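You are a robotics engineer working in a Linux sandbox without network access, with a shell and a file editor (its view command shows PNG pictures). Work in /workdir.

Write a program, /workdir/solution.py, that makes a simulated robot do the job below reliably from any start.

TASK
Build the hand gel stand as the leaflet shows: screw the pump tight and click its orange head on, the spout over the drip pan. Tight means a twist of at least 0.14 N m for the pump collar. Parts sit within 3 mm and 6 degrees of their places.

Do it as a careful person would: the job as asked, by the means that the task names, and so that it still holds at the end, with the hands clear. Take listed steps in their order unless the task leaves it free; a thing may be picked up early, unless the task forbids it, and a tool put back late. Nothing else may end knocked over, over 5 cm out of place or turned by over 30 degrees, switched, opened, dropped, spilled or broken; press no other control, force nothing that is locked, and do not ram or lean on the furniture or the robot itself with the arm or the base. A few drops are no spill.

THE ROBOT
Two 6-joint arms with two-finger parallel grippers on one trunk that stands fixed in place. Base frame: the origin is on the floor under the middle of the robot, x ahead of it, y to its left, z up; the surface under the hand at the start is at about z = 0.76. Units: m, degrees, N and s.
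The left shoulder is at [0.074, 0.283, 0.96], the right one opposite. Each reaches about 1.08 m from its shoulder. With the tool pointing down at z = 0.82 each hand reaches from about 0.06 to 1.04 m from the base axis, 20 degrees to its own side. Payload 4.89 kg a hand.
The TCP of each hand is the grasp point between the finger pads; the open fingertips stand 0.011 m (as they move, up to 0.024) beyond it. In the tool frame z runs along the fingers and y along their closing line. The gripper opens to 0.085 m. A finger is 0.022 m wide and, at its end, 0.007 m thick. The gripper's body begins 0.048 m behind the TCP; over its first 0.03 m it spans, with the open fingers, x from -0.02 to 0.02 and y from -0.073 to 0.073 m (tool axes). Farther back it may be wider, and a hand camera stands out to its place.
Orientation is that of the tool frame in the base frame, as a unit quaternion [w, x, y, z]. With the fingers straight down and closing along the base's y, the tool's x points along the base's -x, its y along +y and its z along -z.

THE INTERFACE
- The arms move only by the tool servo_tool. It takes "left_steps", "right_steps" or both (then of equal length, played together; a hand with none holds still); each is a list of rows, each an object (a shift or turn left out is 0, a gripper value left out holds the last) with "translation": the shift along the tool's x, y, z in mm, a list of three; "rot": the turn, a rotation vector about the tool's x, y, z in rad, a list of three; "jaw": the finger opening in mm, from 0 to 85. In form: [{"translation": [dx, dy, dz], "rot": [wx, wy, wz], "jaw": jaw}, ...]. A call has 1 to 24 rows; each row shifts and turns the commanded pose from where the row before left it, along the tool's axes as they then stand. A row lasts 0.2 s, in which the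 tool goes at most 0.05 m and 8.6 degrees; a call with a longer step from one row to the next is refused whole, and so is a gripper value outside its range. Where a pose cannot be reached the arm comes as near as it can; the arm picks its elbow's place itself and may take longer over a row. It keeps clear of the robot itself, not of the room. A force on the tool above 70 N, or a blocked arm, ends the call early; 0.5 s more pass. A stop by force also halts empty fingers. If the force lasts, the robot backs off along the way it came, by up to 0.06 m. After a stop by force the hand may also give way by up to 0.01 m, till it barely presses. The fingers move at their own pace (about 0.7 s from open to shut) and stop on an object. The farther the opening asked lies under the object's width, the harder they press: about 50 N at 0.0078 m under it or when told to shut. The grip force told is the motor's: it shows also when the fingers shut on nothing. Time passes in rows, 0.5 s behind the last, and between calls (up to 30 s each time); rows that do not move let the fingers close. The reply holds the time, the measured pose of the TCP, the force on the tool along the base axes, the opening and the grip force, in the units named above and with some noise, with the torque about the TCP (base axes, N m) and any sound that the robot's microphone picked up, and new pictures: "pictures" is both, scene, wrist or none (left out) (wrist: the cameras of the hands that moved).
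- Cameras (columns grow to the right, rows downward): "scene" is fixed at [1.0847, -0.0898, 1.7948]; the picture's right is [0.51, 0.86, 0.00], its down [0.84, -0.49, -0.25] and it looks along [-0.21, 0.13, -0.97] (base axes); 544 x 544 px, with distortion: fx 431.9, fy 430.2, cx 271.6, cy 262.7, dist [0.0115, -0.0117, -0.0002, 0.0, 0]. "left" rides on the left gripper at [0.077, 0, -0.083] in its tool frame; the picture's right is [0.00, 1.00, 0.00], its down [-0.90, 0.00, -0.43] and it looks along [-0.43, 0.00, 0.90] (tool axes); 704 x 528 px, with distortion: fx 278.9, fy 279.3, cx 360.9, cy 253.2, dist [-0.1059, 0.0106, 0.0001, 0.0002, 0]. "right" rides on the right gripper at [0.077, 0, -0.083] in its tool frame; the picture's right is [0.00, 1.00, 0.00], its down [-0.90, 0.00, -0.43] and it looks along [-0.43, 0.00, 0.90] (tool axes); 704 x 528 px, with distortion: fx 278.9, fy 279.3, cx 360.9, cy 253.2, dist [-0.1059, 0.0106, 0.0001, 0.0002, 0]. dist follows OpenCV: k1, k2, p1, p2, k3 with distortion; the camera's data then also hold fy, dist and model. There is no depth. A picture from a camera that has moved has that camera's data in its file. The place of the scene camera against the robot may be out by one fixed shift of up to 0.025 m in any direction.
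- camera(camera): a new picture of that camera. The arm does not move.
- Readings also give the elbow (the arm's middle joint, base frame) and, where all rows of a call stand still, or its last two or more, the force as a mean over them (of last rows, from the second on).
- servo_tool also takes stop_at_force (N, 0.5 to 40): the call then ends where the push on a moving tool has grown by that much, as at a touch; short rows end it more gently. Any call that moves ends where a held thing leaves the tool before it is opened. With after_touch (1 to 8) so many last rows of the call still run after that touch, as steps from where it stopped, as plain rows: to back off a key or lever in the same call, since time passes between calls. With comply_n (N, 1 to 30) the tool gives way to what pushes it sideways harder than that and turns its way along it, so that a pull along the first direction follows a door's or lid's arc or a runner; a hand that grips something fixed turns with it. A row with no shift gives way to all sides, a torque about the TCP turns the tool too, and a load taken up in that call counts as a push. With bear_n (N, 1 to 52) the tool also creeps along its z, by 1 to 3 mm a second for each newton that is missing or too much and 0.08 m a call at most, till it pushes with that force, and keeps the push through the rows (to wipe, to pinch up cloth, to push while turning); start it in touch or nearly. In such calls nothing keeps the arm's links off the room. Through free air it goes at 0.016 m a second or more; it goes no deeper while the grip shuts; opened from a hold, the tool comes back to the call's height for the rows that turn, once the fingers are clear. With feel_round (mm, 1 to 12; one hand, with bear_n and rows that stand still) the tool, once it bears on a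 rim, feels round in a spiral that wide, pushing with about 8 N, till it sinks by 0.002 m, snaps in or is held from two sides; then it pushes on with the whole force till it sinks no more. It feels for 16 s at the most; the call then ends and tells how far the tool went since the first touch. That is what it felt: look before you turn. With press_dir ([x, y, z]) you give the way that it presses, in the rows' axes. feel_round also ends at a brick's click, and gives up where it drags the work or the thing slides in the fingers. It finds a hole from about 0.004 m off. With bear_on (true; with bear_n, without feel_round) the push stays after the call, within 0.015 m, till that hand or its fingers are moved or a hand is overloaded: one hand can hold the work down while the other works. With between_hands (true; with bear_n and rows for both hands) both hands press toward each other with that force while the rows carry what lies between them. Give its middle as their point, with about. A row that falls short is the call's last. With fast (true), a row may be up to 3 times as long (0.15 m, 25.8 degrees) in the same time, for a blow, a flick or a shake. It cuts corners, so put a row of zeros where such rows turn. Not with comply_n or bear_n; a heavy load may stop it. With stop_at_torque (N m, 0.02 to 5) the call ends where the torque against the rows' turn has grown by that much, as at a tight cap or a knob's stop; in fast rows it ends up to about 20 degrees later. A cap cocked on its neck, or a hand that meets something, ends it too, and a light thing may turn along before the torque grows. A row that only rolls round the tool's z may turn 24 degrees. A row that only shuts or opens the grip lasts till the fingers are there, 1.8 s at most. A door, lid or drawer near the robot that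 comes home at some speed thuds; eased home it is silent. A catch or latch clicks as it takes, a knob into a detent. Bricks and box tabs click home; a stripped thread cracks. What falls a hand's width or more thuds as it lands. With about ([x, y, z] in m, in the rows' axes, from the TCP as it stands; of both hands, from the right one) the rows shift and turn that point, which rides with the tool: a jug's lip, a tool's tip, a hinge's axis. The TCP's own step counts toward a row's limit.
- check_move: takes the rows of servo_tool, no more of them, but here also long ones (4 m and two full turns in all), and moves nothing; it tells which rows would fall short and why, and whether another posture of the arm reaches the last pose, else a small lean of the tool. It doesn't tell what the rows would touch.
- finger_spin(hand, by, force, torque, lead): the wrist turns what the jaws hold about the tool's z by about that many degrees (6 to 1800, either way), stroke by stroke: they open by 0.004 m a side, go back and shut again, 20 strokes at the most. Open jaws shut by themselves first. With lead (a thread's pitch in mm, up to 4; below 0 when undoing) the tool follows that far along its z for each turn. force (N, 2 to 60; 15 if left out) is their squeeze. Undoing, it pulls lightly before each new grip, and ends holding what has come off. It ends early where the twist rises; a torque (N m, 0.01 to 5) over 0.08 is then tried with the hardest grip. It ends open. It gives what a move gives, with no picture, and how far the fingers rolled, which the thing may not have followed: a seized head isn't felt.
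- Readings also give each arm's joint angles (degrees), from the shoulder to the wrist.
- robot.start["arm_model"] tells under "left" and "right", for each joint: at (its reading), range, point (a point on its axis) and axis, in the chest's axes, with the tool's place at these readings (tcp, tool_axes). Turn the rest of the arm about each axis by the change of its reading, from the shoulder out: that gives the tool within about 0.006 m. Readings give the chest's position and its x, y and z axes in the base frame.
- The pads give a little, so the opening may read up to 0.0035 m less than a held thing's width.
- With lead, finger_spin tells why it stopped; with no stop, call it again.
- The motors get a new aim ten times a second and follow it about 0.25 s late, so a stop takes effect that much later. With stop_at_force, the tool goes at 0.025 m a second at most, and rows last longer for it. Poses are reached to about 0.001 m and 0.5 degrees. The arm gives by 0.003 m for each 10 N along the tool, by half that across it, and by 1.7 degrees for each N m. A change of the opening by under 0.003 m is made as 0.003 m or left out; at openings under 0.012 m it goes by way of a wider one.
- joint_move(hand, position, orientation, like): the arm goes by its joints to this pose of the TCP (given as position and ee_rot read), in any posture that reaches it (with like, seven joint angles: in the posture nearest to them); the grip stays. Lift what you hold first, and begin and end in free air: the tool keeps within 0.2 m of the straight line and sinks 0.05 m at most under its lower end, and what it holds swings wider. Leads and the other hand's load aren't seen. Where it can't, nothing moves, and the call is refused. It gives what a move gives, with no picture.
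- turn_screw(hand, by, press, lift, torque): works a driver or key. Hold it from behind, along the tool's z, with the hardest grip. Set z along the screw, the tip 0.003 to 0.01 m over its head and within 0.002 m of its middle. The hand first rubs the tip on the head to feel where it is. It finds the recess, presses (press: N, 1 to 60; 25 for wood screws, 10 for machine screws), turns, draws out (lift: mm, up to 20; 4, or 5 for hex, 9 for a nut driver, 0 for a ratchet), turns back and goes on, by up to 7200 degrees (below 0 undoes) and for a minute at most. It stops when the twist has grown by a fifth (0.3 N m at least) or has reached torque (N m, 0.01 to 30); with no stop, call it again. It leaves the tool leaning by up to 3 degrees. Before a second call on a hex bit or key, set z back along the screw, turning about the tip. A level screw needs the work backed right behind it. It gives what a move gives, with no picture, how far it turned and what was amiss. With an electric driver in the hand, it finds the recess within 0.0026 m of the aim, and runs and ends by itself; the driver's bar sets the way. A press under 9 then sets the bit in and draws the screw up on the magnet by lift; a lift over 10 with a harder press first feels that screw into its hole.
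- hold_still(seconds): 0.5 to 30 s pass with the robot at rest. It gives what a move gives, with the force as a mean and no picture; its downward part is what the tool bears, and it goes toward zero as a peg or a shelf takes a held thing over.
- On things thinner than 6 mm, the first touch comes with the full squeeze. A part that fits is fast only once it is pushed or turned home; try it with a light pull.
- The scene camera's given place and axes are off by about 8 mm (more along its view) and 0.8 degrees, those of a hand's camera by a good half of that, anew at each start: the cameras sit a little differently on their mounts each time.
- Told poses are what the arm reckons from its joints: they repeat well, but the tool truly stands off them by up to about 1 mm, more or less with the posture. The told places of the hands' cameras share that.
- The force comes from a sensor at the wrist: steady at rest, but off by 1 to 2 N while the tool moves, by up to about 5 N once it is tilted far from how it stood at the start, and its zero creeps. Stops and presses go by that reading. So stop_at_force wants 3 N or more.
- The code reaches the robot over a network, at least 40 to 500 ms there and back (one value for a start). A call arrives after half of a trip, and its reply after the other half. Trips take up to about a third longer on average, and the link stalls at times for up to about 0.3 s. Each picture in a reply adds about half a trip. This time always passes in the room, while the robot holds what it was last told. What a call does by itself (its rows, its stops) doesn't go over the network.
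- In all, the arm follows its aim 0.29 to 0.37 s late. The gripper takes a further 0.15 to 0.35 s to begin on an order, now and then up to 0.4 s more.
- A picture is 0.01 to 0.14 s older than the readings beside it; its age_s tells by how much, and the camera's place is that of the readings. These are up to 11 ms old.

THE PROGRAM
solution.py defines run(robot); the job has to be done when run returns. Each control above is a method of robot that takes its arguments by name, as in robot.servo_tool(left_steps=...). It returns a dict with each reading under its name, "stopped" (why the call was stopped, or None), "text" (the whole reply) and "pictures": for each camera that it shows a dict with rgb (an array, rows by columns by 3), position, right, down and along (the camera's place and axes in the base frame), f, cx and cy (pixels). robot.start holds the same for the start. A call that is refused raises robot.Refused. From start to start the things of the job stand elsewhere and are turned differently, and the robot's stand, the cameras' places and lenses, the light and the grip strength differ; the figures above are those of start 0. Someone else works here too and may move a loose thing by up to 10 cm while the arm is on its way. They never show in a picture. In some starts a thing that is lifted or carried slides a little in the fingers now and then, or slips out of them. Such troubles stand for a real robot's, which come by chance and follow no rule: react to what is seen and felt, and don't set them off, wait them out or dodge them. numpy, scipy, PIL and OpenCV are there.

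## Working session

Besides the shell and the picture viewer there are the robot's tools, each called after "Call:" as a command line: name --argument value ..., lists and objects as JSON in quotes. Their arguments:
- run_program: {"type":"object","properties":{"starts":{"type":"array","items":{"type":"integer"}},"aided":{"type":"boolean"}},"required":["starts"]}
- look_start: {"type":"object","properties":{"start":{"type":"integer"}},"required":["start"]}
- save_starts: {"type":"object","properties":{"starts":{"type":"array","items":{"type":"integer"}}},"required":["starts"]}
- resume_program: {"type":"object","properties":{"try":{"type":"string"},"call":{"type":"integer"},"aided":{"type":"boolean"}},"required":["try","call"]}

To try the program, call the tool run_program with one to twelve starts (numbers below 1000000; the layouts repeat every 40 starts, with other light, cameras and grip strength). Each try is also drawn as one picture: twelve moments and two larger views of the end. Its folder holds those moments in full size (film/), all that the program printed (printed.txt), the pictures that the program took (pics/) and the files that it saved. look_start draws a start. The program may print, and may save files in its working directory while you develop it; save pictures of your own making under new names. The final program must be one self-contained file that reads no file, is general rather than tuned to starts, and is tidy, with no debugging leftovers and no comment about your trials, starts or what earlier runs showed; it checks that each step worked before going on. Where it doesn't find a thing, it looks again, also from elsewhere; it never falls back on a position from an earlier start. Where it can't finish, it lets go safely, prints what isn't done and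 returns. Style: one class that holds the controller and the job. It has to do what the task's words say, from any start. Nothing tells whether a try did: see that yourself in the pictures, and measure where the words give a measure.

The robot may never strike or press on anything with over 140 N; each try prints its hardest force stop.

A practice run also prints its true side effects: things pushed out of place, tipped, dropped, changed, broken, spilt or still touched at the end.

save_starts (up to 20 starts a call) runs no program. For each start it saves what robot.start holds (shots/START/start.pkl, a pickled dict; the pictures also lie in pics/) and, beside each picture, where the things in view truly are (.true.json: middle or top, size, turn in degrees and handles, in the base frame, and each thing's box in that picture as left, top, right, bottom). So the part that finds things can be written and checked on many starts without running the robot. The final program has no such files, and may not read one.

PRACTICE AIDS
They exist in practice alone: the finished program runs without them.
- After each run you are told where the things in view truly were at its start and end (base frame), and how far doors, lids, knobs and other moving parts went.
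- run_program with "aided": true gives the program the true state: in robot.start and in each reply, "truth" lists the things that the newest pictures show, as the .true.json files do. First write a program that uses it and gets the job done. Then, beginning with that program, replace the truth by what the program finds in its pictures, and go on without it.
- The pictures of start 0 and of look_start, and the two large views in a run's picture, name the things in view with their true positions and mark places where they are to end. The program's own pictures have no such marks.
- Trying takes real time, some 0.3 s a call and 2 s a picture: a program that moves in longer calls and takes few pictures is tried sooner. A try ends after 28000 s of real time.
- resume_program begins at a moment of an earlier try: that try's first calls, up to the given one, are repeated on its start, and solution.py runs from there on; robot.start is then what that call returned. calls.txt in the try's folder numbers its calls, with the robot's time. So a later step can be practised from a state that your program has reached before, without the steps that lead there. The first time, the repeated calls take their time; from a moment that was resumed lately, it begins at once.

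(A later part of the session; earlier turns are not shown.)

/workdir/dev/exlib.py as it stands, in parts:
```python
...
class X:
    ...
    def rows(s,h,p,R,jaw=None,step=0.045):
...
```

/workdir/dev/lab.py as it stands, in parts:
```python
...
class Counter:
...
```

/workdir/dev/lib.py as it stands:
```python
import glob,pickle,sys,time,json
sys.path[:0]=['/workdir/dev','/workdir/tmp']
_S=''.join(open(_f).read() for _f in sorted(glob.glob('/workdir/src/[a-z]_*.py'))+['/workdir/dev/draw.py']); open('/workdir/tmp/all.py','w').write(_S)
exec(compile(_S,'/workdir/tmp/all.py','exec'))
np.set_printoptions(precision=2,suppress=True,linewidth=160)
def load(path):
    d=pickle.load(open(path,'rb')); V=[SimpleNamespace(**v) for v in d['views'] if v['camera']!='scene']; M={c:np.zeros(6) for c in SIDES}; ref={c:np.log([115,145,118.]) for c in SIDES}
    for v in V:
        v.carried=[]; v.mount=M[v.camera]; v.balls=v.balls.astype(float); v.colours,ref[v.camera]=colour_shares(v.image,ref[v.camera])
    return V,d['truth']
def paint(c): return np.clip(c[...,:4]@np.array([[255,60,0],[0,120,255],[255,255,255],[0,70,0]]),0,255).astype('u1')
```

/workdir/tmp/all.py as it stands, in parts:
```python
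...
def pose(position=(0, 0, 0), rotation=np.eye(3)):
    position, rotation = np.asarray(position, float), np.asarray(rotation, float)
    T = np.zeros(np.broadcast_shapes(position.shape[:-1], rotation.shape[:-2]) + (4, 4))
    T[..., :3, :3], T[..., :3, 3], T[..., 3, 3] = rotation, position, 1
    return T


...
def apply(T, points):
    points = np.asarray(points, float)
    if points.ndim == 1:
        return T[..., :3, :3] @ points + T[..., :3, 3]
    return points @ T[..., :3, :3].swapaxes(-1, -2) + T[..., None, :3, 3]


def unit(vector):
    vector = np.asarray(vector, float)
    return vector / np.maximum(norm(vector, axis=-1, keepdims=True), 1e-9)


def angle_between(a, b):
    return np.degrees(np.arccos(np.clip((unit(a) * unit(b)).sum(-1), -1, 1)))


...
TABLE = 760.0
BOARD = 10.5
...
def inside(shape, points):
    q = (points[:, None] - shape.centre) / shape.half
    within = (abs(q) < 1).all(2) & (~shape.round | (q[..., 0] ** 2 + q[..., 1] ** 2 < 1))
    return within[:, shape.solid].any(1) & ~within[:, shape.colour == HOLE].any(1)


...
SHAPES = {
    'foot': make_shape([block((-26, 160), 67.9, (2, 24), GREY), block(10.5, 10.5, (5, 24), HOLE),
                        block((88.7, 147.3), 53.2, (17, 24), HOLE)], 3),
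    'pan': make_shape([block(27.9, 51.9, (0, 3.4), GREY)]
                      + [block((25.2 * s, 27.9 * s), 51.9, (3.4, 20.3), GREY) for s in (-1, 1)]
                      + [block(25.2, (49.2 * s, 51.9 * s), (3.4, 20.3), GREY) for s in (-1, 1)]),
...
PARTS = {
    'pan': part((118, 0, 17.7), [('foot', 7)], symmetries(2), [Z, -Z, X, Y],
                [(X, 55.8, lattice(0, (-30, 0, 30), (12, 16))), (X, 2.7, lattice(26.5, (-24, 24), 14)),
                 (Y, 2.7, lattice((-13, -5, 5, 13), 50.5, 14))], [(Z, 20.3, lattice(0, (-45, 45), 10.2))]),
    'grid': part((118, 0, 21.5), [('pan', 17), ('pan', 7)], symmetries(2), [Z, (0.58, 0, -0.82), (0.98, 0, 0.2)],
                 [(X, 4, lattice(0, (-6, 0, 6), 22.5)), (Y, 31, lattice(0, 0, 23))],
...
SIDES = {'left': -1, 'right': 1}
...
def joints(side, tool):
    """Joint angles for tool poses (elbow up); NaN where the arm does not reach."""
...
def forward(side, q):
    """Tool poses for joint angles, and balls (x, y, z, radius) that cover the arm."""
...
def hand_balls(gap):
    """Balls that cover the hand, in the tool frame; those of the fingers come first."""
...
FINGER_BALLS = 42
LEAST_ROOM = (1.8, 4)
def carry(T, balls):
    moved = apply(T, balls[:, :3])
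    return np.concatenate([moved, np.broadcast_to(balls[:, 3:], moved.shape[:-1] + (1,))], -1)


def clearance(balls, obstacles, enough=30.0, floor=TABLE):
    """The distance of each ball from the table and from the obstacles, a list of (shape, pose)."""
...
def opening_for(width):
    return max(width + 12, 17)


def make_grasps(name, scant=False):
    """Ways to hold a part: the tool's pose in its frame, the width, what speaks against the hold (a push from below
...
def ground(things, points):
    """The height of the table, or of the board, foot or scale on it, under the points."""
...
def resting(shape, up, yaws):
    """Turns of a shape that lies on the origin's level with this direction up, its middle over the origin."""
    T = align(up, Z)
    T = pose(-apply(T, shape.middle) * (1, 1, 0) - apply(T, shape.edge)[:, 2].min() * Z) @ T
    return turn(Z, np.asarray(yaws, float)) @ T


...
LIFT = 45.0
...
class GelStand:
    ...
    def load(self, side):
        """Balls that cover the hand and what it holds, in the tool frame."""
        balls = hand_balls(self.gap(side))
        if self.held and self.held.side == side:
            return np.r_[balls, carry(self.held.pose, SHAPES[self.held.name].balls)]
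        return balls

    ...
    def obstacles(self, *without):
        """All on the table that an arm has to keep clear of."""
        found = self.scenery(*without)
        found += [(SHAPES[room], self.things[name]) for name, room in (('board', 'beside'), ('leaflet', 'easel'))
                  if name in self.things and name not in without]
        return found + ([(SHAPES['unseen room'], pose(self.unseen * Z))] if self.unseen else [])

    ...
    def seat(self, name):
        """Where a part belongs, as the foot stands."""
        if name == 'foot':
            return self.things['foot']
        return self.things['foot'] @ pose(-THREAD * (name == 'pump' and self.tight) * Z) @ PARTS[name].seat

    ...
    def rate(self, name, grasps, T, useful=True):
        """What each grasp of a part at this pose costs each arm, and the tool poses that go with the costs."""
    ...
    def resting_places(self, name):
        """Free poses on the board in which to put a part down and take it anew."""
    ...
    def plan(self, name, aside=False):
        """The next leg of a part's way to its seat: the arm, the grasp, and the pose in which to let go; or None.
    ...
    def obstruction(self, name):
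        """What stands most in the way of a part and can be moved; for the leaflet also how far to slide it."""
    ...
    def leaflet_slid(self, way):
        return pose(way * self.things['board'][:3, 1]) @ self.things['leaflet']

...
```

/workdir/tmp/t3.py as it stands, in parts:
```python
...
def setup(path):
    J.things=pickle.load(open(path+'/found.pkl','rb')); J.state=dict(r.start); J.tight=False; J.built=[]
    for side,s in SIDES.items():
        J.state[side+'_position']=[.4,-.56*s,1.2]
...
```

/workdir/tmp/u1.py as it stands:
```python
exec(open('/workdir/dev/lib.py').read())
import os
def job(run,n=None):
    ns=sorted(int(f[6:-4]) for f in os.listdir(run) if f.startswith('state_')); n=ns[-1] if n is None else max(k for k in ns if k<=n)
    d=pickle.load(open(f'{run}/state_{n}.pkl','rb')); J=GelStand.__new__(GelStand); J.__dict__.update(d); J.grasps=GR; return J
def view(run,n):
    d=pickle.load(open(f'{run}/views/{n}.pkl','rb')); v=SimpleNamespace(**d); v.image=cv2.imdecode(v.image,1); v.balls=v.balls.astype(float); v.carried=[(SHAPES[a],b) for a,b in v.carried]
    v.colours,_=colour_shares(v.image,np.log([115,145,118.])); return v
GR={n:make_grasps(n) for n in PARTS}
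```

View /workdir/tmp/o.png

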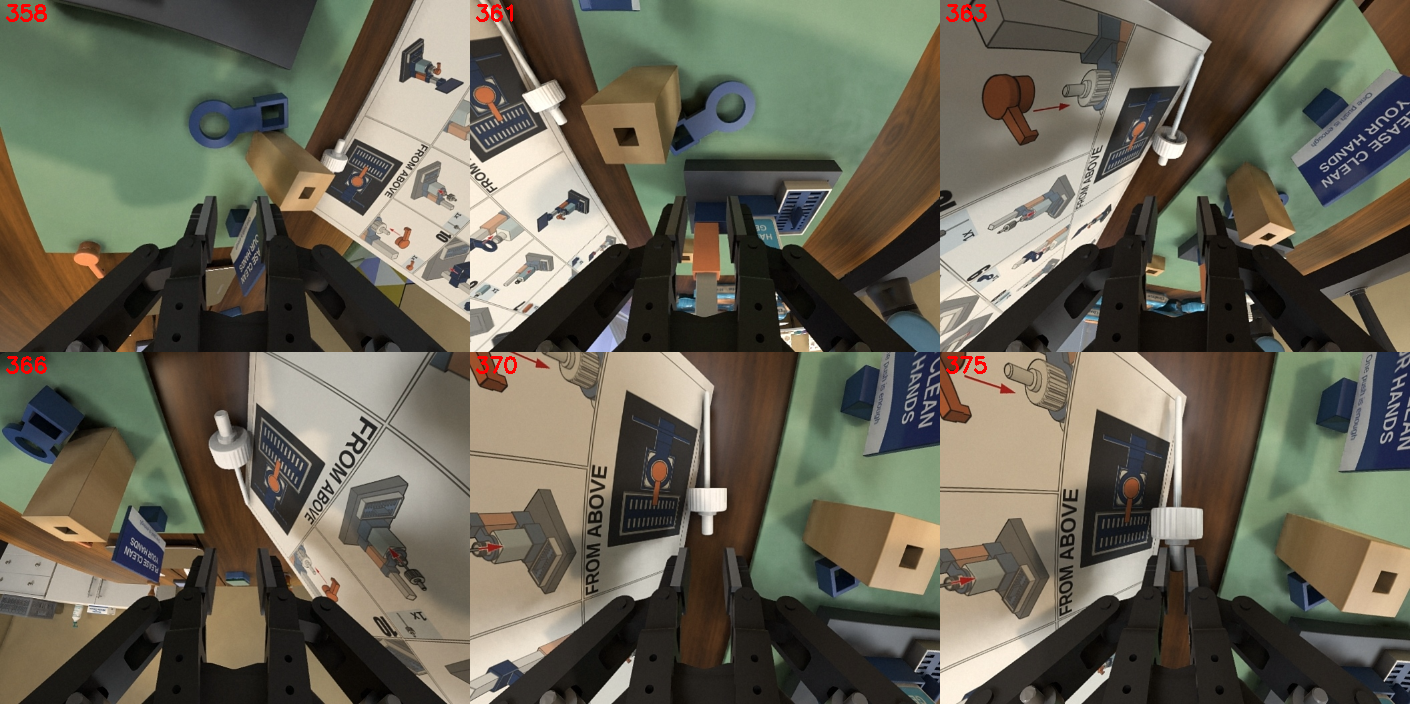

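```bash
cd /workdir; cat > tmp/t34.py <<'E'
exec(open('/workdir/tmp/u1.py').read())
run,n,name=sys.argv[1],int(sys.argv[2]),sys.argv[3]
J=job(run,n); G=np.r_[GR[name],make_grasps(name,True)]; T=J.things[name]
tools=((T@PARTS[name].same)[:,None]@G['tool']).reshape(-1,4,4); W=np.tile(G['width'],len(PARTS[name].same))
ok=(tools[:,2,2]<0.05)&(abs(tools[:,2,1])<.8); print(name,T[:3,3],'up',T[2,:3],len(G),ok.sum(),collections.Counter(W[ok]))
who={id(s):n for n,s in SHAPES.items()}; rows=[]
for side in SIDES:
    ob=J.obstacles(name); checks=[(0,0,0),(0,0,1),(0,50,1)]+[(u,0,0) for u in np.arange(LIFT,5,-22)]
    reach=np.array([~np.isnan(joints(side,pose(u*Z)@tools@pose(-b*Z))[:,0]) for u,b,w in checks])&ok
    print(' ',side,'reach',reach.sum(1),reach.all(0).sum())
    for k in np.flatnonzero(reach.all(0)):
        worst=(99,)
        for u,b,w in checks:
            P=pose(u*Z)@tools[k]@pose(-b*Z); hb=hand_balls(opening_for(W[k]) if w else W[k]); B=np.r_[carry(P,hb),forward(side,joints(side,P))[1]]; need=np.where(np.arange(len(B))<FINGER_BALLS,1.8,4)
            g=clearance(B,ob)-need
            if g.min()<worst[0]:
                j=g.argmin(); o=[who[id(s)] for s,x in ob if clearance(B[[j]],[(s,x)],floor=0)[0]-need[j]<g.min()+.01]
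                worst=(round(g.min(),1),side,W[k],'tilt',angle_between(tools[k,:3,2],-Z).round(),'at',(inv(T)@tools[k])[:3,3].round(),(int(u),b,w),o or 'table',hb[j].round() if j<len(hb) else f'arm{j-len(hb)}')
        rows.append(worst)
for r_ in sorted(rows,key=lambda r:-r[0])[:12]: print('   ',*r_)
print(apply(inv(J.things['board']),T[:3,3]),apply(inv(J.things['board']),apply(T,(56,0,0))),apply(inv(J.things['board']),J.things['foot'][:3,3]))
E
python tmp/t34.py runs/049_start115 470 ring
```

```text
ring [ 735.93 -179.83  792.86] up [-0.21  0.   -0.98] 5986 2980 Counter({np.float64(29.6): 2248, np.float64(48.0): 732})
  left reach [1460 1460 1280 1396 1442] 1280
  right reach [1748 1748 1657 1766 1782] 1627
    4.7 left 48.0 tilt 12.0 at [ 56.   0. -19.] (0, 0, 0) ['board'] [ 10. -30.  20.   1.]
    4.7 left 48.0 tilt 12.0 at [ 56.   0. -19.] (0, 0, 0) ['board'] [-10.  30.  20.   1.]
    4.7 right 48.0 tilt 12.0 at [ 56.   0. -19.] (0, 0, 0) ['board'] [ 10. -30.  20.   1.]
    4.7 right 48.0 tilt 12.0 at [ 56.   0. -19.] (0, 0, 0) ['board'] [-10.  30.  20.   1.]
    4.3 left 48.0 tilt 5.0 at [ 53.   0. -19.] (0, 0, 1) ['board'] [-11. -50. -27.  10.]
    4.3 left 48.0 tilt 5.0 at [ 53.   0. -19.] (0, 0, 1) ['board'] [ 11.  50. -27.  10.]
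    4.3 right 48.0 tilt 5.0 at [ 53.   0. -19.] (0, 0, 1) ['board'] [-11. -50. -27.  10.]
    4.3 right 48.0 tilt 5.0 at [ 53.   0. -19.] (0, 0, 1) ['board'] [ 11.  50. -27.  10.]
    4.2 left 48.0 tilt 5.0 at [ 53.   0. -17.] (0, 0, 1) ['board'] [-11. -50. -27.  10.]
    4.2 left 48.0 tilt 5.0 at [ 53.   0. -17.] (0, 0, 1) ['board'] [ 11.  50. -27.  10.]
    4.2 right 48.0 tilt 5.0 at [ 53.   0. -17.] (0, 0, 1) ['board'] [-11. -50. -27.  10.]
    4.2 right 48.0 tilt 5.0 at [ 53.   0. -17.] (0, 0, 1) ['board'] [ 11.  50. -27.  10.]
[-76.24 109.67  32.98] [-27.48 134.53  21.16] [-49.8    0.13  10.13]
```

```bash
cd /workdir; cat > tmp/t35.py <<'E'
exec(open('/workdir/tmp/u1.py').read())
run,n,name=sys.argv[1],int(sys.argv[2]),sys.argv[3]
J=job(run,n); T=J.things[name]; grasps=GR[name]
print(collections.Counter(zip(grasps['width'],grasps['firm'])))
more = make_grasps(name, scant=True)
print('base at start',np.isfinite(J.rate(name,grasps,T).cost).sum())
grasps = np.r_[grasps, more[np.isfinite(J.rate(name, more, T).cost).any(0)]]
nodes=[J.rate(name,grasps,T),J.rate(name,grasps,J.seat(name),grasps['firm'])]+[J.rate(name,grasps,p) for p in J.resting_places(name)]
lab=['start','seat']+[str(n.pose[2,:3].round(1)) for n in nodes[2:]]
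C={}
for a,A in enumerate(nodes):
    for b,B in enumerate(nodes):
        C[lab[a],lab[b]]=min(C.get((lab[a],lab[b]),np.inf),(A.cost+B.cost).min())
L=list(dict.fromkeys(lab)); print(collections.Counter(lab))
for a in L: print('%20s'%a,np.array([C[a,b] for b in L]))
print({tuple(apply(inv(J.things['board']),apply(n.pose,SHAPES[name].middle))[:2].round()) for n in nodes[2:]})
print(J.plan(name))
E
python tmp/t35.py runs/049_start115 470 ring
```

```text
Counter({(np.float64(29.6), np.True_): 366, (np.float64(48.0), np.True_): 114})
base at start 0
Counter({'[0. 0. 1.]': 24, '[-0.2  0.  -1. ]': 24, '[ 0.1  1.  -0. ]': 24, '[ 0.1 -1.  -0. ]': 24, 'start': 1, 'seat': 1})
               start [3.84  inf  inf 3.71  inf  inf]
                seat [ inf 5.66 6.68  inf 6.73 6.56]
          [0. 0. 1.] [ inf 6.68 2.68  inf 5.65 5.46]
    [-0.2  0.  -1. ] [3.71  inf  inf 2.71  inf  inf]
    [ 0.1  1.  -0. ] [ inf 6.73 5.65  inf 2.5   inf]
    [ 0.1 -1.  -0. ] [ inf 6.56 5.46  inf  inf 2.51]
{(np.float64(0.0), np.float64(-133.0)), (np.float64(-100.0), np.float64(-285.0)), (np.float64(33.0), np.float64(171.0))}
None
```

```bash
cd /workdir
cat > tmp/t36.py <<'E'
exec(open('/workdir/dev/lib.py').read())
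from scipy.spatial import ConvexHull
rng=np.random.default_rng(0); out={}
for name in PARTS:
    s=SHAPES[name]; p=rng.uniform(s.low,s.high,(200000,3)); c=p[inside(s,p)].mean(0)
    V=np.r_[s.edge,[]] if 0 else s.edge; V=V[ConvexHull(V).vertices]-c
    U=unit(rng.normal(size=(1500,3)))
    for step in np.geomspace(.08,.001,250):
        C=unit(U[:,None]+step*np.r_[np.zeros((1,3)),rng.normal(size=(8,3))]); h=(-C@V.T).max(-1); U=C[np.arange(len(U)),h.argmin(1)]
    ups=[]
    for u in U:
        for e in ups:
            if (PARTS[name].same[:,:3,:3]@u@e[0]).max()>np.cos(np.radians(9)): e[1]+=1; break
        else: ups.append([u,1])
    ups=[(u,n/15) for u,n in sorted(ups,key=lambda e:-e[1]) if n>12]; out[name]=ups
    print(name,'com',c.round(1),*['%s %.0f%%%s'%(u.round(2),n,'' if (PARTS[name].same[:,:3,:3]@u@PARTS[name].rests.T).max()>.98 else ' NEW') for u,n in ups],sep=' | ')
pickle.dump(out,open('tmp/stable.pkl','wb'))
E
python tmp/t36.py
```

```text
pan | com | [ 0.1 -0.1  6. ] | [ 0. -0.  1.] 47% | [-0.  0. -1.] 31% | [ 1. -0.  0.] 17% | [-0.  1.  0.] 4%
grid | com | [-0.   0.1 11.7] | [-0.58  0.   -0.82] 46% | [0. 0. 1.] 35% | [-0.98 -0.    0.2 ] 10% | [-0.  0. -1.] 5% NEW | [ 1.  0. -0.] 2% NEW | [-0.   -0.98  0.18] 1% NEW
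post | com | [ 0. -0. 95.] | [-1. -0. -0.] 90% | [ 0.62 -0.78 -0.  ] 5% NEW | [-0.39  0.92 -0.  ] 5% NEW
cradle | com | [29.5  0.1 14.7] | [-0.  0.  1.] 60% | [0.29 0.96 0.  ] 32% | [-1.  0. -0.] 4% NEW | [1. 0. 0.] 4% NEW
sleeve | com | [-0.   0.  27.9] | [-0. -1. -0.] 90% | [-0.  0. -1.] 10%
bottle | com | [-0.  -0.1 43.2] | [ 1.  0. -0.] 94% | [-0.  0.  1.] 6%
ring | com | [24.7  0.   6.2] | [-0.21 -0.   -0.98] 42% | [0. 0. 1.] 37% | [ 0.13  0.99 -0.  ] 10% | [ 0.13 -0.99 -0.  ] 9% | [ 1.  0. -0.] 2% NEW
pump | com | [-0.  -0.   7.9] | [ 0.58 -0.81  0.  ] 100%
head | com | [ 5.1  0.  10.3] | [-0. -0.  1.] 30% | [-0.  0. -1.] 27% | [-0.2   0.97  0.1 ] 23% | [-0.2  -0.97  0.1 ] 20%
sign | com | [-0.   0.1 40. ] | [-0.98  0.   -0.19] 93% | [0. 0. 1.] 4% | [-0.    0.54  0.84] 3%
```

```bash
cd /workdir; cat > tmp/t37.py <<'E'
exec(open('/workdir/tmp/t3.py').read().split("if __name__")[0])
names=sys.argv[1].split(','); N=int(sys.argv[2]); ST=pickle.load(open('tmp/stable.pkl','rb')); rng=np.random.default_rng(int(sys.argv[3]) if len(sys.argv)>3 else 0)
for name in names:
  for up,share in ST[name]:
    if name=='post' and share<50: continue
    res=[]; t0=time.time()
    for _ in range(N if share>8 else max(2,N//3)):
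        k=rng.integers(40); setup(f'lay/start{k}'); home=J.things[name][:3,3]
        for n in PARTS:
            if n==name: break
            J.tight=name in('head','sign'); J.things[n]=J.seat(n); J.built.append(n)
        while True:
            p=home+rng.random()*(J.things['foot'][:3,3]-home)+rng.normal(0,50,3); p[2]=ground(J.things,p)
            T=pose(p)@resting(SHAPES[name],up,rng.uniform(0,360)); B=carry(T,SHAPES[name].balls)
            if p[2]<780 and clearance(B,J.obstacles(name),floor=0).min()>-3.5 and np.ptp(ground(J.things,B[:,:3]))<1: break
        J.things[name]=T; txt=''
        try:
            for step in range(7):
                leg=J.plan(name)
                if not leg:
                    o,w=J.obstruction(name); txt+='o'
                    if w: J.things['leaflet']=J.leaflet_slid(w)
                    else: J.things[o]=J.plan(o,True).goal
                    continue
                J.things[name]=leg.goal; txt+='>'
                if leg.final: break
            else: raise RuntimeError
        except RuntimeError: txt+='FAIL(%d %d,%d)'%(k,*apply(inv(J.things['board']),p)[:2]); pickle.dump((name,{**J.things,name:T},J.tight),open(f'tmp/fail_{name}_{k}.pkl','wb'))
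        res.append(txt)
    print(name,up.round(2),'%.0f%%'%share,*res,'%.0fs'%(time.time()-t0),flush=True)
E
export OMP_NUM_THREADS=1 OPENBLAS_NUM_THREADS=1; nproc; (timeout 560 python tmp/t37.py pan,grid,post,cradle,sleeve 8 > tmp/o1.txt 2>&1 & timeout 560 python tmp/t37.py bottle,pump,head,sign 8 > tmp/o2.txt 2>&1; wait); cat tmp/o1.txt tmp/o2.txt
```

```text
1
pan [ 0. -0.  1.] 47% > > > > > > > > 2s
pan [-0.  0. -1.] 31% o>> o>> >>> >> oooooooFAIL(11 44,-214) >> >> o>> 201s
pan [ 1. -0.  0.] 17% >>> >> o>> >> >> >> o>> >> 35s
pan [-0.  1.  0.] 4% >> > 2s
bottle [ 1.  0. -0.] 94% >> > >> >> > > > >> 27s
bottle [-0.  0.  1.] 6% > > 2s
pump [ 0.58 -0.81  0.  ] 100% > > >> > > >> > > 28s
head [-0. -0.  1.] 30% > >> > > > >> > > 6s
head [-0.  0. -1.] 27% FAIL(29 43,149) FAIL(3 2,-101) oFAIL(39 130,165) FAIL(5 11,87) FAIL(19 58,91) oFAIL(30 200,104) FAIL(36 118,156) FAIL(13 -111,29) 128s
head [-0.2   0.97  0.1 ] 23% FAIL(14 131,141) FAIL(0 172,60) FAIL(22 101,98) FAIL(17 -123,-43) FAIL(32 12,-135) FAIL(13 195,-32) FAIL(7 53,120) FAIL(13 221,-46) 81s
```

```bash
cd /workdir; cat > tmp/t38.py <<'E'
exec(open('/workdir/tmp/t3.py').read().split("if __name__")[0])
ST=pickle.load(open('tmp/stable.pkl','rb'))
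for name in sys.argv[1].split(','):
    setup('lay/start'+(sys.argv[2] if len(sys.argv)>2 else '0'))
    for n in PARTS:
        if n==name: break
        J.tight=name in('head','sign'); J.things[n]=J.seat(n)
    grasps=J.grasps[name]; print(name,dict(collections.Counter((float(w),bool(f)) for w,f in zip(grasps['width'],grasps['firm']))))
    spots={tuple(apply(T,SHAPES[name].middle)[:2].round(1)) for T in J.resting_places(name)}
    ups=list(PARTS[name].rests)+[u for u,n in ST[name] if (PARTS[name].same[:,:3,:3]@u@PARTS[name].rests.T).max()<.98 and name!='post']
    nodes=[J.rate(name,grasps,J.seat(name),grasps['firm'])]; lab=['seat']
    for s in spots:
        for u in ups:
            for T in pose((*s,TABLE+BOARD))@resting(SHAPES[name],u,range(0,360,90)): nodes.append(J.rate(name,grasps,T)); lab.append(str(u.round(1)))
    C={}
    for a,A in enumerate(nodes):
        for b,B in enumerate(nodes):
            c=A.cost+B.cost+0.3*grasps['strain']; C[lab[a],lab[b]]=min(C.get((lab[a],lab[b]),(np.inf,0)),(c.min(),grasps['width'][c.min(0).argmin()]))
    L=list(dict.fromkeys(lab))
    for a in L: print('%20s'%a,*['%4.0f/%-4.0f'%C[a,b] if C[a,b][0]<1e9 else '    -    ' for b in L])
E
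export OMP_NUM_THREADS=1 OPENBLAS_NUM_THREADS=1; time python tmp/t38.py pan,grid,post,cradle,sleeve,bottle,ring,head,sign
```

```text
pan {(55.8, True): 256, (2.7, True): 72, (20.3, False): 68}
                seat    4/3       4/3        -         -       10/3   
          [0. 0. 1.]    4/3       3/56       -        7/3       8/56  
       [-0. -0. -1.]     -         -         -         -         -    
          [1. 0. 0.]     -        7/3        -        3/20      6/20  
          [0. 1. 0.]   10/3       8/56       -        6/20      3/20  
grid {(4.0, True): 54, (31.0, True): 9, (48.0, False): 180}
                seat    4/4       3/4        -         -         -         -        6/4   
          [0. 0. 1.]    3/4       3/4        -         -         -         -        7/4   
    [ 0.6  0.  -0.8]     -         -         -         -         -         -         -    
       [1.  0.  0.2]     -         -         -         -         -         -         -    
       [-0.  0. -1.]     -         -         -         -        3/48       -         -    
       [ 1.  0. -0.]     -         -         -         -         -         -         -    
    [-0.  -1.   0.2]    6/4       7/4        -         -         -         -        3/48  
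post {(19.8, True): 140}
                seat    3/20      3/20      8/20  
          [0. 0. 1.]    3/20      3/20      7/20  
          [1. 0. 0.]    8/20      7/20      3/20  
cradle {(29.6, True): 210, (55.8, True): 308, (2.8, True): 56}
                seat    8/3       6/3       8/3        -         -    
          [0. 0. 1.]    6/3       3/3       6/3       6/30      7/30  
       [0.3 1.  0. ]    8/3       6/3       6/3        -         -    
       [-1.  0. -0.]     -        6/30       -        3/30       -    
          [1. 0. 0.]     -        7/30       -         -        4/56  
sleeve {(27.4, True): 432, (55.9, False): 48}
                seat    9/27      7/27      8/27  
          [0. 0. 1.]    7/27      2/27      6/27  
          [1. 0. 0.]    8/27      6/27      3/27  
bottle {(48.0, True): 364, (27.0, True): 78}
                seat    4/27      4/27      8/27  
          [0. 0. 1.]    4/27      3/48      6/48  
          [1. 0. 0.]    8/27      6/48      3/48  
ring {(29.6, True): 366, (48.0, True): 114}
                seat    9/30      7/30       -        8/30      8/30       -    
          [0. 0. 1.]    7/30      3/30       -        8/30      7/30      7/30  
    [-0.2  0.  -1. ]     -         -        4/30       -         -         -    
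       [0.1 1.  0. ]    8/30      8/30       -        5/30       -         -    
    [ 0.1 -1.   0. ]    8/30      7/30       -         -        5/30       -    
       [ 1.  0. -0.]     -        7/30       -         -         -        4/30  
head {(28.4, True): 324, (28.4, False): 136, (9.2, False): 44, (63.7, False): 116}
                seat    4/28      4/28       -         -         -    
          [0. 0. 1.]    4/28      4/28       -         -         -    
       [-0. -0. -1.]     -         -         -         -         -    
    [-0.2  1.   0.1]     -         -         -         -         -    
    [-0.2 -1.   0.1]     -         -         -         -         -    
sign {(5.0, True): 144, (29.6, True): 530}
                seat    3/5       3/5       8/30      3/5   
          [0. 0. 1.]    3/5       3/5       9/30      3/5   
    [ 1.   0.  -0.2]    8/30      9/30      3/30       -    
       [0.  0.5 0.8]    3/5       3/5        -        3/5   
real	0m29.191s
user	0m28.872s
sys	0m0.296s
```

```bash
cd /workdir; cat > tmp/t39.py <<'E'
exec(open('/workdir/dev/lib.py').read())
ST=pickle.load(open('tmp/stable.pkl','rb'))
def ease(name,G,up):
    tools=(resting(SHAPES[name],up,0)@PARTS[name].same)[:,None]@G['tool']; cost=np.full(tools.shape[:2],np.inf)
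    for w in np.unique(G['width']):
        m=G['width']==w; t=tools[:,m]
        gaps=np.minimum(*[(lambda B:B[...,2]-B[...,3])(carry(t,hand_balls(g))) for g in (w,opening_for(w))])
        room=np.stack([gaps[...,:FINGER_BALLS].min(-1),gaps[...,FINGER_BALLS:].min(-1)],-1)
        c=(angle_between(t[...,:3,2],-Z)/40)**2+((6,16)/np.clip(room,.1,(12,30))).sum(-1)
        cost[:,m]=np.where((room>LEAST_ROOM).all(-1)&(t[...,2,2]<.05)&(abs(t[...,2,1])<.8),c,np.inf)
    return cost.min(0)
for name in sys.argv[1].split(','):
    t0=time.time(); G=make_grasps(name,True); print(name,dict(collections.Counter(map(float,G['width']))),'%.1fs'%(time.time()-t0))
    ups=list(PARTS[name].rests)+[u for u,n in ST[name] if (PARTS[name].same[:,:3,:3]@u@PARTS[name].rests.T).max()<.98 and name!='post']
    E=[ease(name,G,u) for u in ups]
    for u,a in zip(ups,E):
        cells=[]
        for b in E:
            c=a+b+.3*G['strain']; k=c.argmin(); cells.append('%3.0f/%-2.0f s%-3.0f n%-4d'%(c[k],G['width'][k],G['strain'][k],np.isfinite(c).sum()) if np.isfinite(c[k]) else '       -        ')
        print('%18s'%u.round(1),*cells)
E
export OMP_NUM_THREADS=1 OPENBLAS_NUM_THREADS=1; time python tmp/t39.py pan,grid,cradle,ring,head,sign
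```

```text
pan {55.8: 3736, 2.7: 744, 20.3: 1116} 1.9s
        [0. 0. 1.]   3/56 s2   n2086        -           6/3  s3   n182    6/56 s3   n1226
     [-0. -0. -1.]        -           3/56 s2   n820         -           6/56 s4   n518 
        [1. 0. 0.]   6/3  s3   n182         -           2/20 s1   n1092   5/20 s1   n620 
        [0. 1. 0.]   6/56 s3   n1226   6/56 s4   n518    5/20 s1   n620    3/20 s2   n3974
grid {4.0: 498, 31.0: 92, 48.0: 1680} 1.6s
        [0. 0. 1.]   3/4  s1   n1026        -           5/31 s4   n54          -           6/31 s5   n34     5/4  s2   n816 
  [ 0.6  0.  -0.8]        -                -                -                -                -                -        
     [1.  0.  0.2]   5/31 s4   n54          -           5/31 s5   n54          -           5/31 s5   n34          -        
     [-0.  0. -1.]        -                -                -           3/48 s2   n594         -           7/48 s2   n362 
     [ 1.  0. -0.]   6/31 s5   n34          -           5/31 s5   n34          -           6/31 s7   n34          -        
  [-0.  -1.   0.2]   5/4  s2   n816         -                -           7/48 s2   n362         -           3/48 s2   n1826
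cradle {29.6: 3230, 55.8: 4296, 2.8: 834} 2.2s
        [0. 0. 1.]   2/3  s1   n5981   5/3  s1   n376    5/30 s1   n2088   6/30 s4   n1379
     [0.3 1.  0. ]   5/3  s1   n376    5/3  s2   n376         -                -        
     [-1.  0. -0.]   5/30 s1   n2088        -           2/30 s1   n3552        -        
        [1. 0. 0.]   6/30 s4   n1379        -                -           4/56 s7   n2221
ring {29.6: 4398, 48.0: 1108} 1.7s
        [0. 0. 1.]   3/30 s2   n1588        -           6/30 s4   n57     6/30 s4   n57     6/30 s4   n253 
  [-0.2  0.  -1. ]        -           3/30 s2   n1271        -                -           7/30 s4   n112 
     [0.1 1.  0. ]   6/30 s4   n57          -           4/30 s6   n77          -                -        
  [ 0.1 -1.   0. ]   6/30 s4   n57          -                -           4/30 s6   n77          -        
     [ 1.  0. -0.]   6/30 s4   n253    7/30 s4   n112         -                -           3/30 s3   n1342
head {28.4: 3296, 9.2: 486, 63.7: 844} 1.8s
        [0. 0. 1.]   3/28 s4   n1571        -                -                -        
     [-0. -0. -1.]        -           6/28 s5   n92          -                -        
  [-0.2  1.   0.1]        -                -           7/64 s7   n6           -        
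  [-0.2 -1.   0.1]        -                -                -           7/64 s7   n6   
sign {5.0: 2292, 29.6: 7656} 2.3s
        [0. 0. 1.]   2/5  s1   n1844   7/30 s5   n108    3/5  s1   n1742
  [ 1.   0.  -0.2]   7/30 s5   n108    3/30 s2   n3274  10/30 s9   n28  
     [0.  0.5 0.8]   3/5  s1   n1742  10/30 s9   n28     3/5  s2   n2896
real	0m13.577s
user	0m12.907s
sys	0m0.389s
```

```bash
cd /workdir; grep -n "collar\|centre\|tighten\|spout\|TURN\|measure.*bottle\|CHECK" runs/049_start116/log.txt | tail -22 | cut -c1-260; ls runs/049_start116; for r in runs/049_* runs/044_*; do echo $r $(grep "collar" $r/log.txt | tail -1 | cut -c1-60) $(grep "measure.*bottle" $r/log.txt | tail -1 | grep -o "err\[[^]]*\]"); done
```

```text
26:[117 313] CHECK pan True [ 0.3 -0.1  0.5]
39:[148 382] CHECK grid True [ 0.5 -0.2  0.2]
51:[178 445] CHECK post True [0.7 0.7 1.4]
64:[210 523] CHECK cradle True [ 0.5 -0.1  0.2]
76:[245 608] CHECK sleeve True [0.4 0.5 0.2]
87:[279 690]   measure 2 | foot 0.90/520 [ 0.2 -0.5  0. ] err[-0.6  0.7  0.3] | bottle 0.79/993 [ 1.1  0.3  0.6 -0.1 -0.  -0. ] err[-0.6  0.1 -0.1]
88:[279 690] CHECK bottle True [1.2 0.6 0.1]
94:[296 725]   measure 2 | foot 0.92/244 [0.  0.5 0. ] err[-0.6  0.1  0.4] | post 0.76/384 [-0.5 -0.8 -0.  -0.1  0.1  0.9] err[-0.3  0.6 -0.7] | bottle 0.80/747 [ 1.5  0.3 -0.2  0.3 -0.1  0.2] err[-0.9 -0.  -0.8]
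96:[298 727]   measure 3 | foot 0.91/588 [ 0.1 -0.2 -0. ] err[-0.7  0.4  0.4] | post 0.75/521 [-0.1 -0.4  0.1 -0.1  0.   0.9] err[-0.5  0.5 -0.6] | bottle 0.79/1216 [ 1.4  0.2 -0.3  0.1 -0.1  0.1] err[-1.   0.2 -0.9]
100:[312 762] CHECK ring True [0.5 0.7 0.8]
106:[330 805]   measure 2 | foot 0.96/74 [-0.4 -0.1  0.3] err[-0.6  0.5  0.2] | bottle 0.85/603 [ 2.  -0.1  0.4 -0.1 -0.5  0.1] err[-1.2  0.4 -0.3]
108:[332 807]   measure 3 | foot 0.96/127 [-0.1 -0.   0. ] err[-0.5  0.5  0.2] | bottle 0.82/910 [ 1.5 -0.2  0.4 -0.1 -0.3  0. ] err[-0.7  0.5 -0.4]
112:[344 839] CHECK pump True [1.5 0.1 0. ]
114:[354 866]   measure 3 | foot 0.84/724 [-0.2  0.2 -0.2] err[-0.2  0.2  0.3] | bottle 0.82/1102 [ 1.4  0.4  0.4  0.  -0.1 -0. ] err[-0.5 -0.2 -0.2]
115:[354 866]   collar left shift [-1.3 -0.4]
116:[418 1056]   tighten True steps 12 M 0.20 zero -0.01 F [0.4 2.2 2.9] grip 16.7
129:[461 1137] MARK spout
131:[467 1148]   spout | 0.82/620 [-0.3 -3.4  0.2 -0.2 -0.3 -0.4] | 0.82/620 [-0.3 -3.4  0.2 -0.2 -0.3 -0.4] -91.0 -166.0 -92.0
132:[467 1148] MARK centre
133:[475 1169]   measure 3 | foot 0.84/877 [-0.3 -0.6  0. ] err[0.  0.3 0.2] | bottle 0.50/1061 [ 0.7 -0.9  0.8 -0.2  0.3 -1.7] err[-0.9 -2.   0.1]
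134:[475 1169]   collar left shift [-1.2  0.5]
146:[508 1245] CHECK sign True [0.5 0.4 0.8]
calls.txt
dbg0.png
dbg1.png
film
film.png
log.txt
moves.txt
pics
printed.txt
solution.py
state_113.pkl
state_117.pkl
state_144.pkl
state_148.pkl
state_173.pkl
state_178.pkl
state_205.pkl
state_210.pkl
state_240.pkl
state_245.pkl
state_274.pkl
state_279.pkl
state_308.pkl
state_312.pkl
state_340.pkl
state_344.pkl
state_422.pkl
state_461.pkl
state_467.pkl
state_475.pkl
state_503.pkl
state_508.pkl
state_54.pkl
state_88.pkl
views
runs/049_start102 err[-0. -1.3 0.6] err[-0. -1.4 -0.7] err[-0.1 -1.5 -0.7]
runs/049_start107 [494 1404] collar left shift [-0.2 -0.1] err[-0.1 -0.2 0.1] err[-0.2 -0.1 -0.2]
runs/049_start109
runs/049_start112 [566 1387] collar right shift [ 0.4 -0.3] err[-0.3 0.7 0.6] err[-0. 0.3 0.1]
runs/049_start113 [500 1353] collar right shift [0.7 1.1] err[-1.7 -0.4 0.5] err[-2.3 -0.6 0.8]
runs/049_start114 [434 1278] collar right shift [0.8 0.9] err[0.4 0.1 0.6] err[-0. 0.2 0.2]
runs/049_start115 err[-0.5 -0.2 0.2] err[-0.1 0.4 -0.5]
runs/049_start116 [475 1169] collar left shift [-1.2 0.5] err[0. 0.3 0.2] err[-0.9 -2. 0.1]
runs/049_start117 [554 1314] collar right shift [-0.4 0.2] err[1.6 0.7 0.6] err[ 1.8 -0.1 0.1]
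runs/049_start118 [577 1494] collar right shift [0.4 0.2] err[0.2 1.1 0.3] err[ 0.5 1.3 -0.2]
runs/049_start119 [603 1539] collar right shift [ 0.1 -0.2] err[-0.6 -0.4 -0. ] err[-0.4 -0.8 -0.6]
runs/049_start120 [589 1646] collar left shift [ 0.6 -1.4] err[0.2 0.2 0.1] err[-0.1 -0.1 -0.5]
runs/044_start13 [499 1256] collar left shift [-0.7 1.2] err[ 0.4 -0. 0.3] err[-0.2 0.1 1.5]
runs/044_start15 [684 1716] collar right shift [-0.3 0.3] err[0.9 0.4 0.4] err[ 0.6 -0.1 0.8]
runs/044_start17 [548 1244] collar right shift [0.5 0.8] err[ 0.7 -0.2 0.4] err[ 1.2 -0.3 1.3]
runs/044_start18 [518 1316] collar right shift [-0. 0.5] err[-1. 1. 1.1] err[-0.9 1.4 2.1]
runs/044_start2 [689 1815] collar right shift [-0.6 -1.1] err[-1. 0.4 -0.1] err[-1.5 0.2 0.8]
runs/044_start21 [660 1550] collar right shift [ 0.3 -0.9] err[0.8 1.8 1. ] err[1. 1.6 2. ]
runs/044_start22 [634 1522] collar right shift [ 0.8 -0.2] err[-0.1 -0.5 0.1] err[-0.3 -0.9 1. ]
runs/044_start26 [508 1368] collar left shift [0.6 0.5] err[ 1.2 -0.3 0.1] err[1.9 1.3 2.5]
runs/044_start4 [594 1578] collar right shift [0.2 0.1] err[-0.1 -0.4 0.8] err[0.2 0. 1.7]
runs/044_start5 [656 1682] collar right shift [0.4 1.1] err[-0.7 -0.1 0.3] err[-1.2 -0. 1.3]
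runs/044_start6 [569 1369] collar right shift [0.1 0.8] err[ 0.3 -1.1 0.8] err[-1.5 1.2 1.9]
runs/044_start9 [515 1336] collar right shift [-0. 0.6] err[0. 0.9 0.1] err[-0. 0.6 1.1]
```

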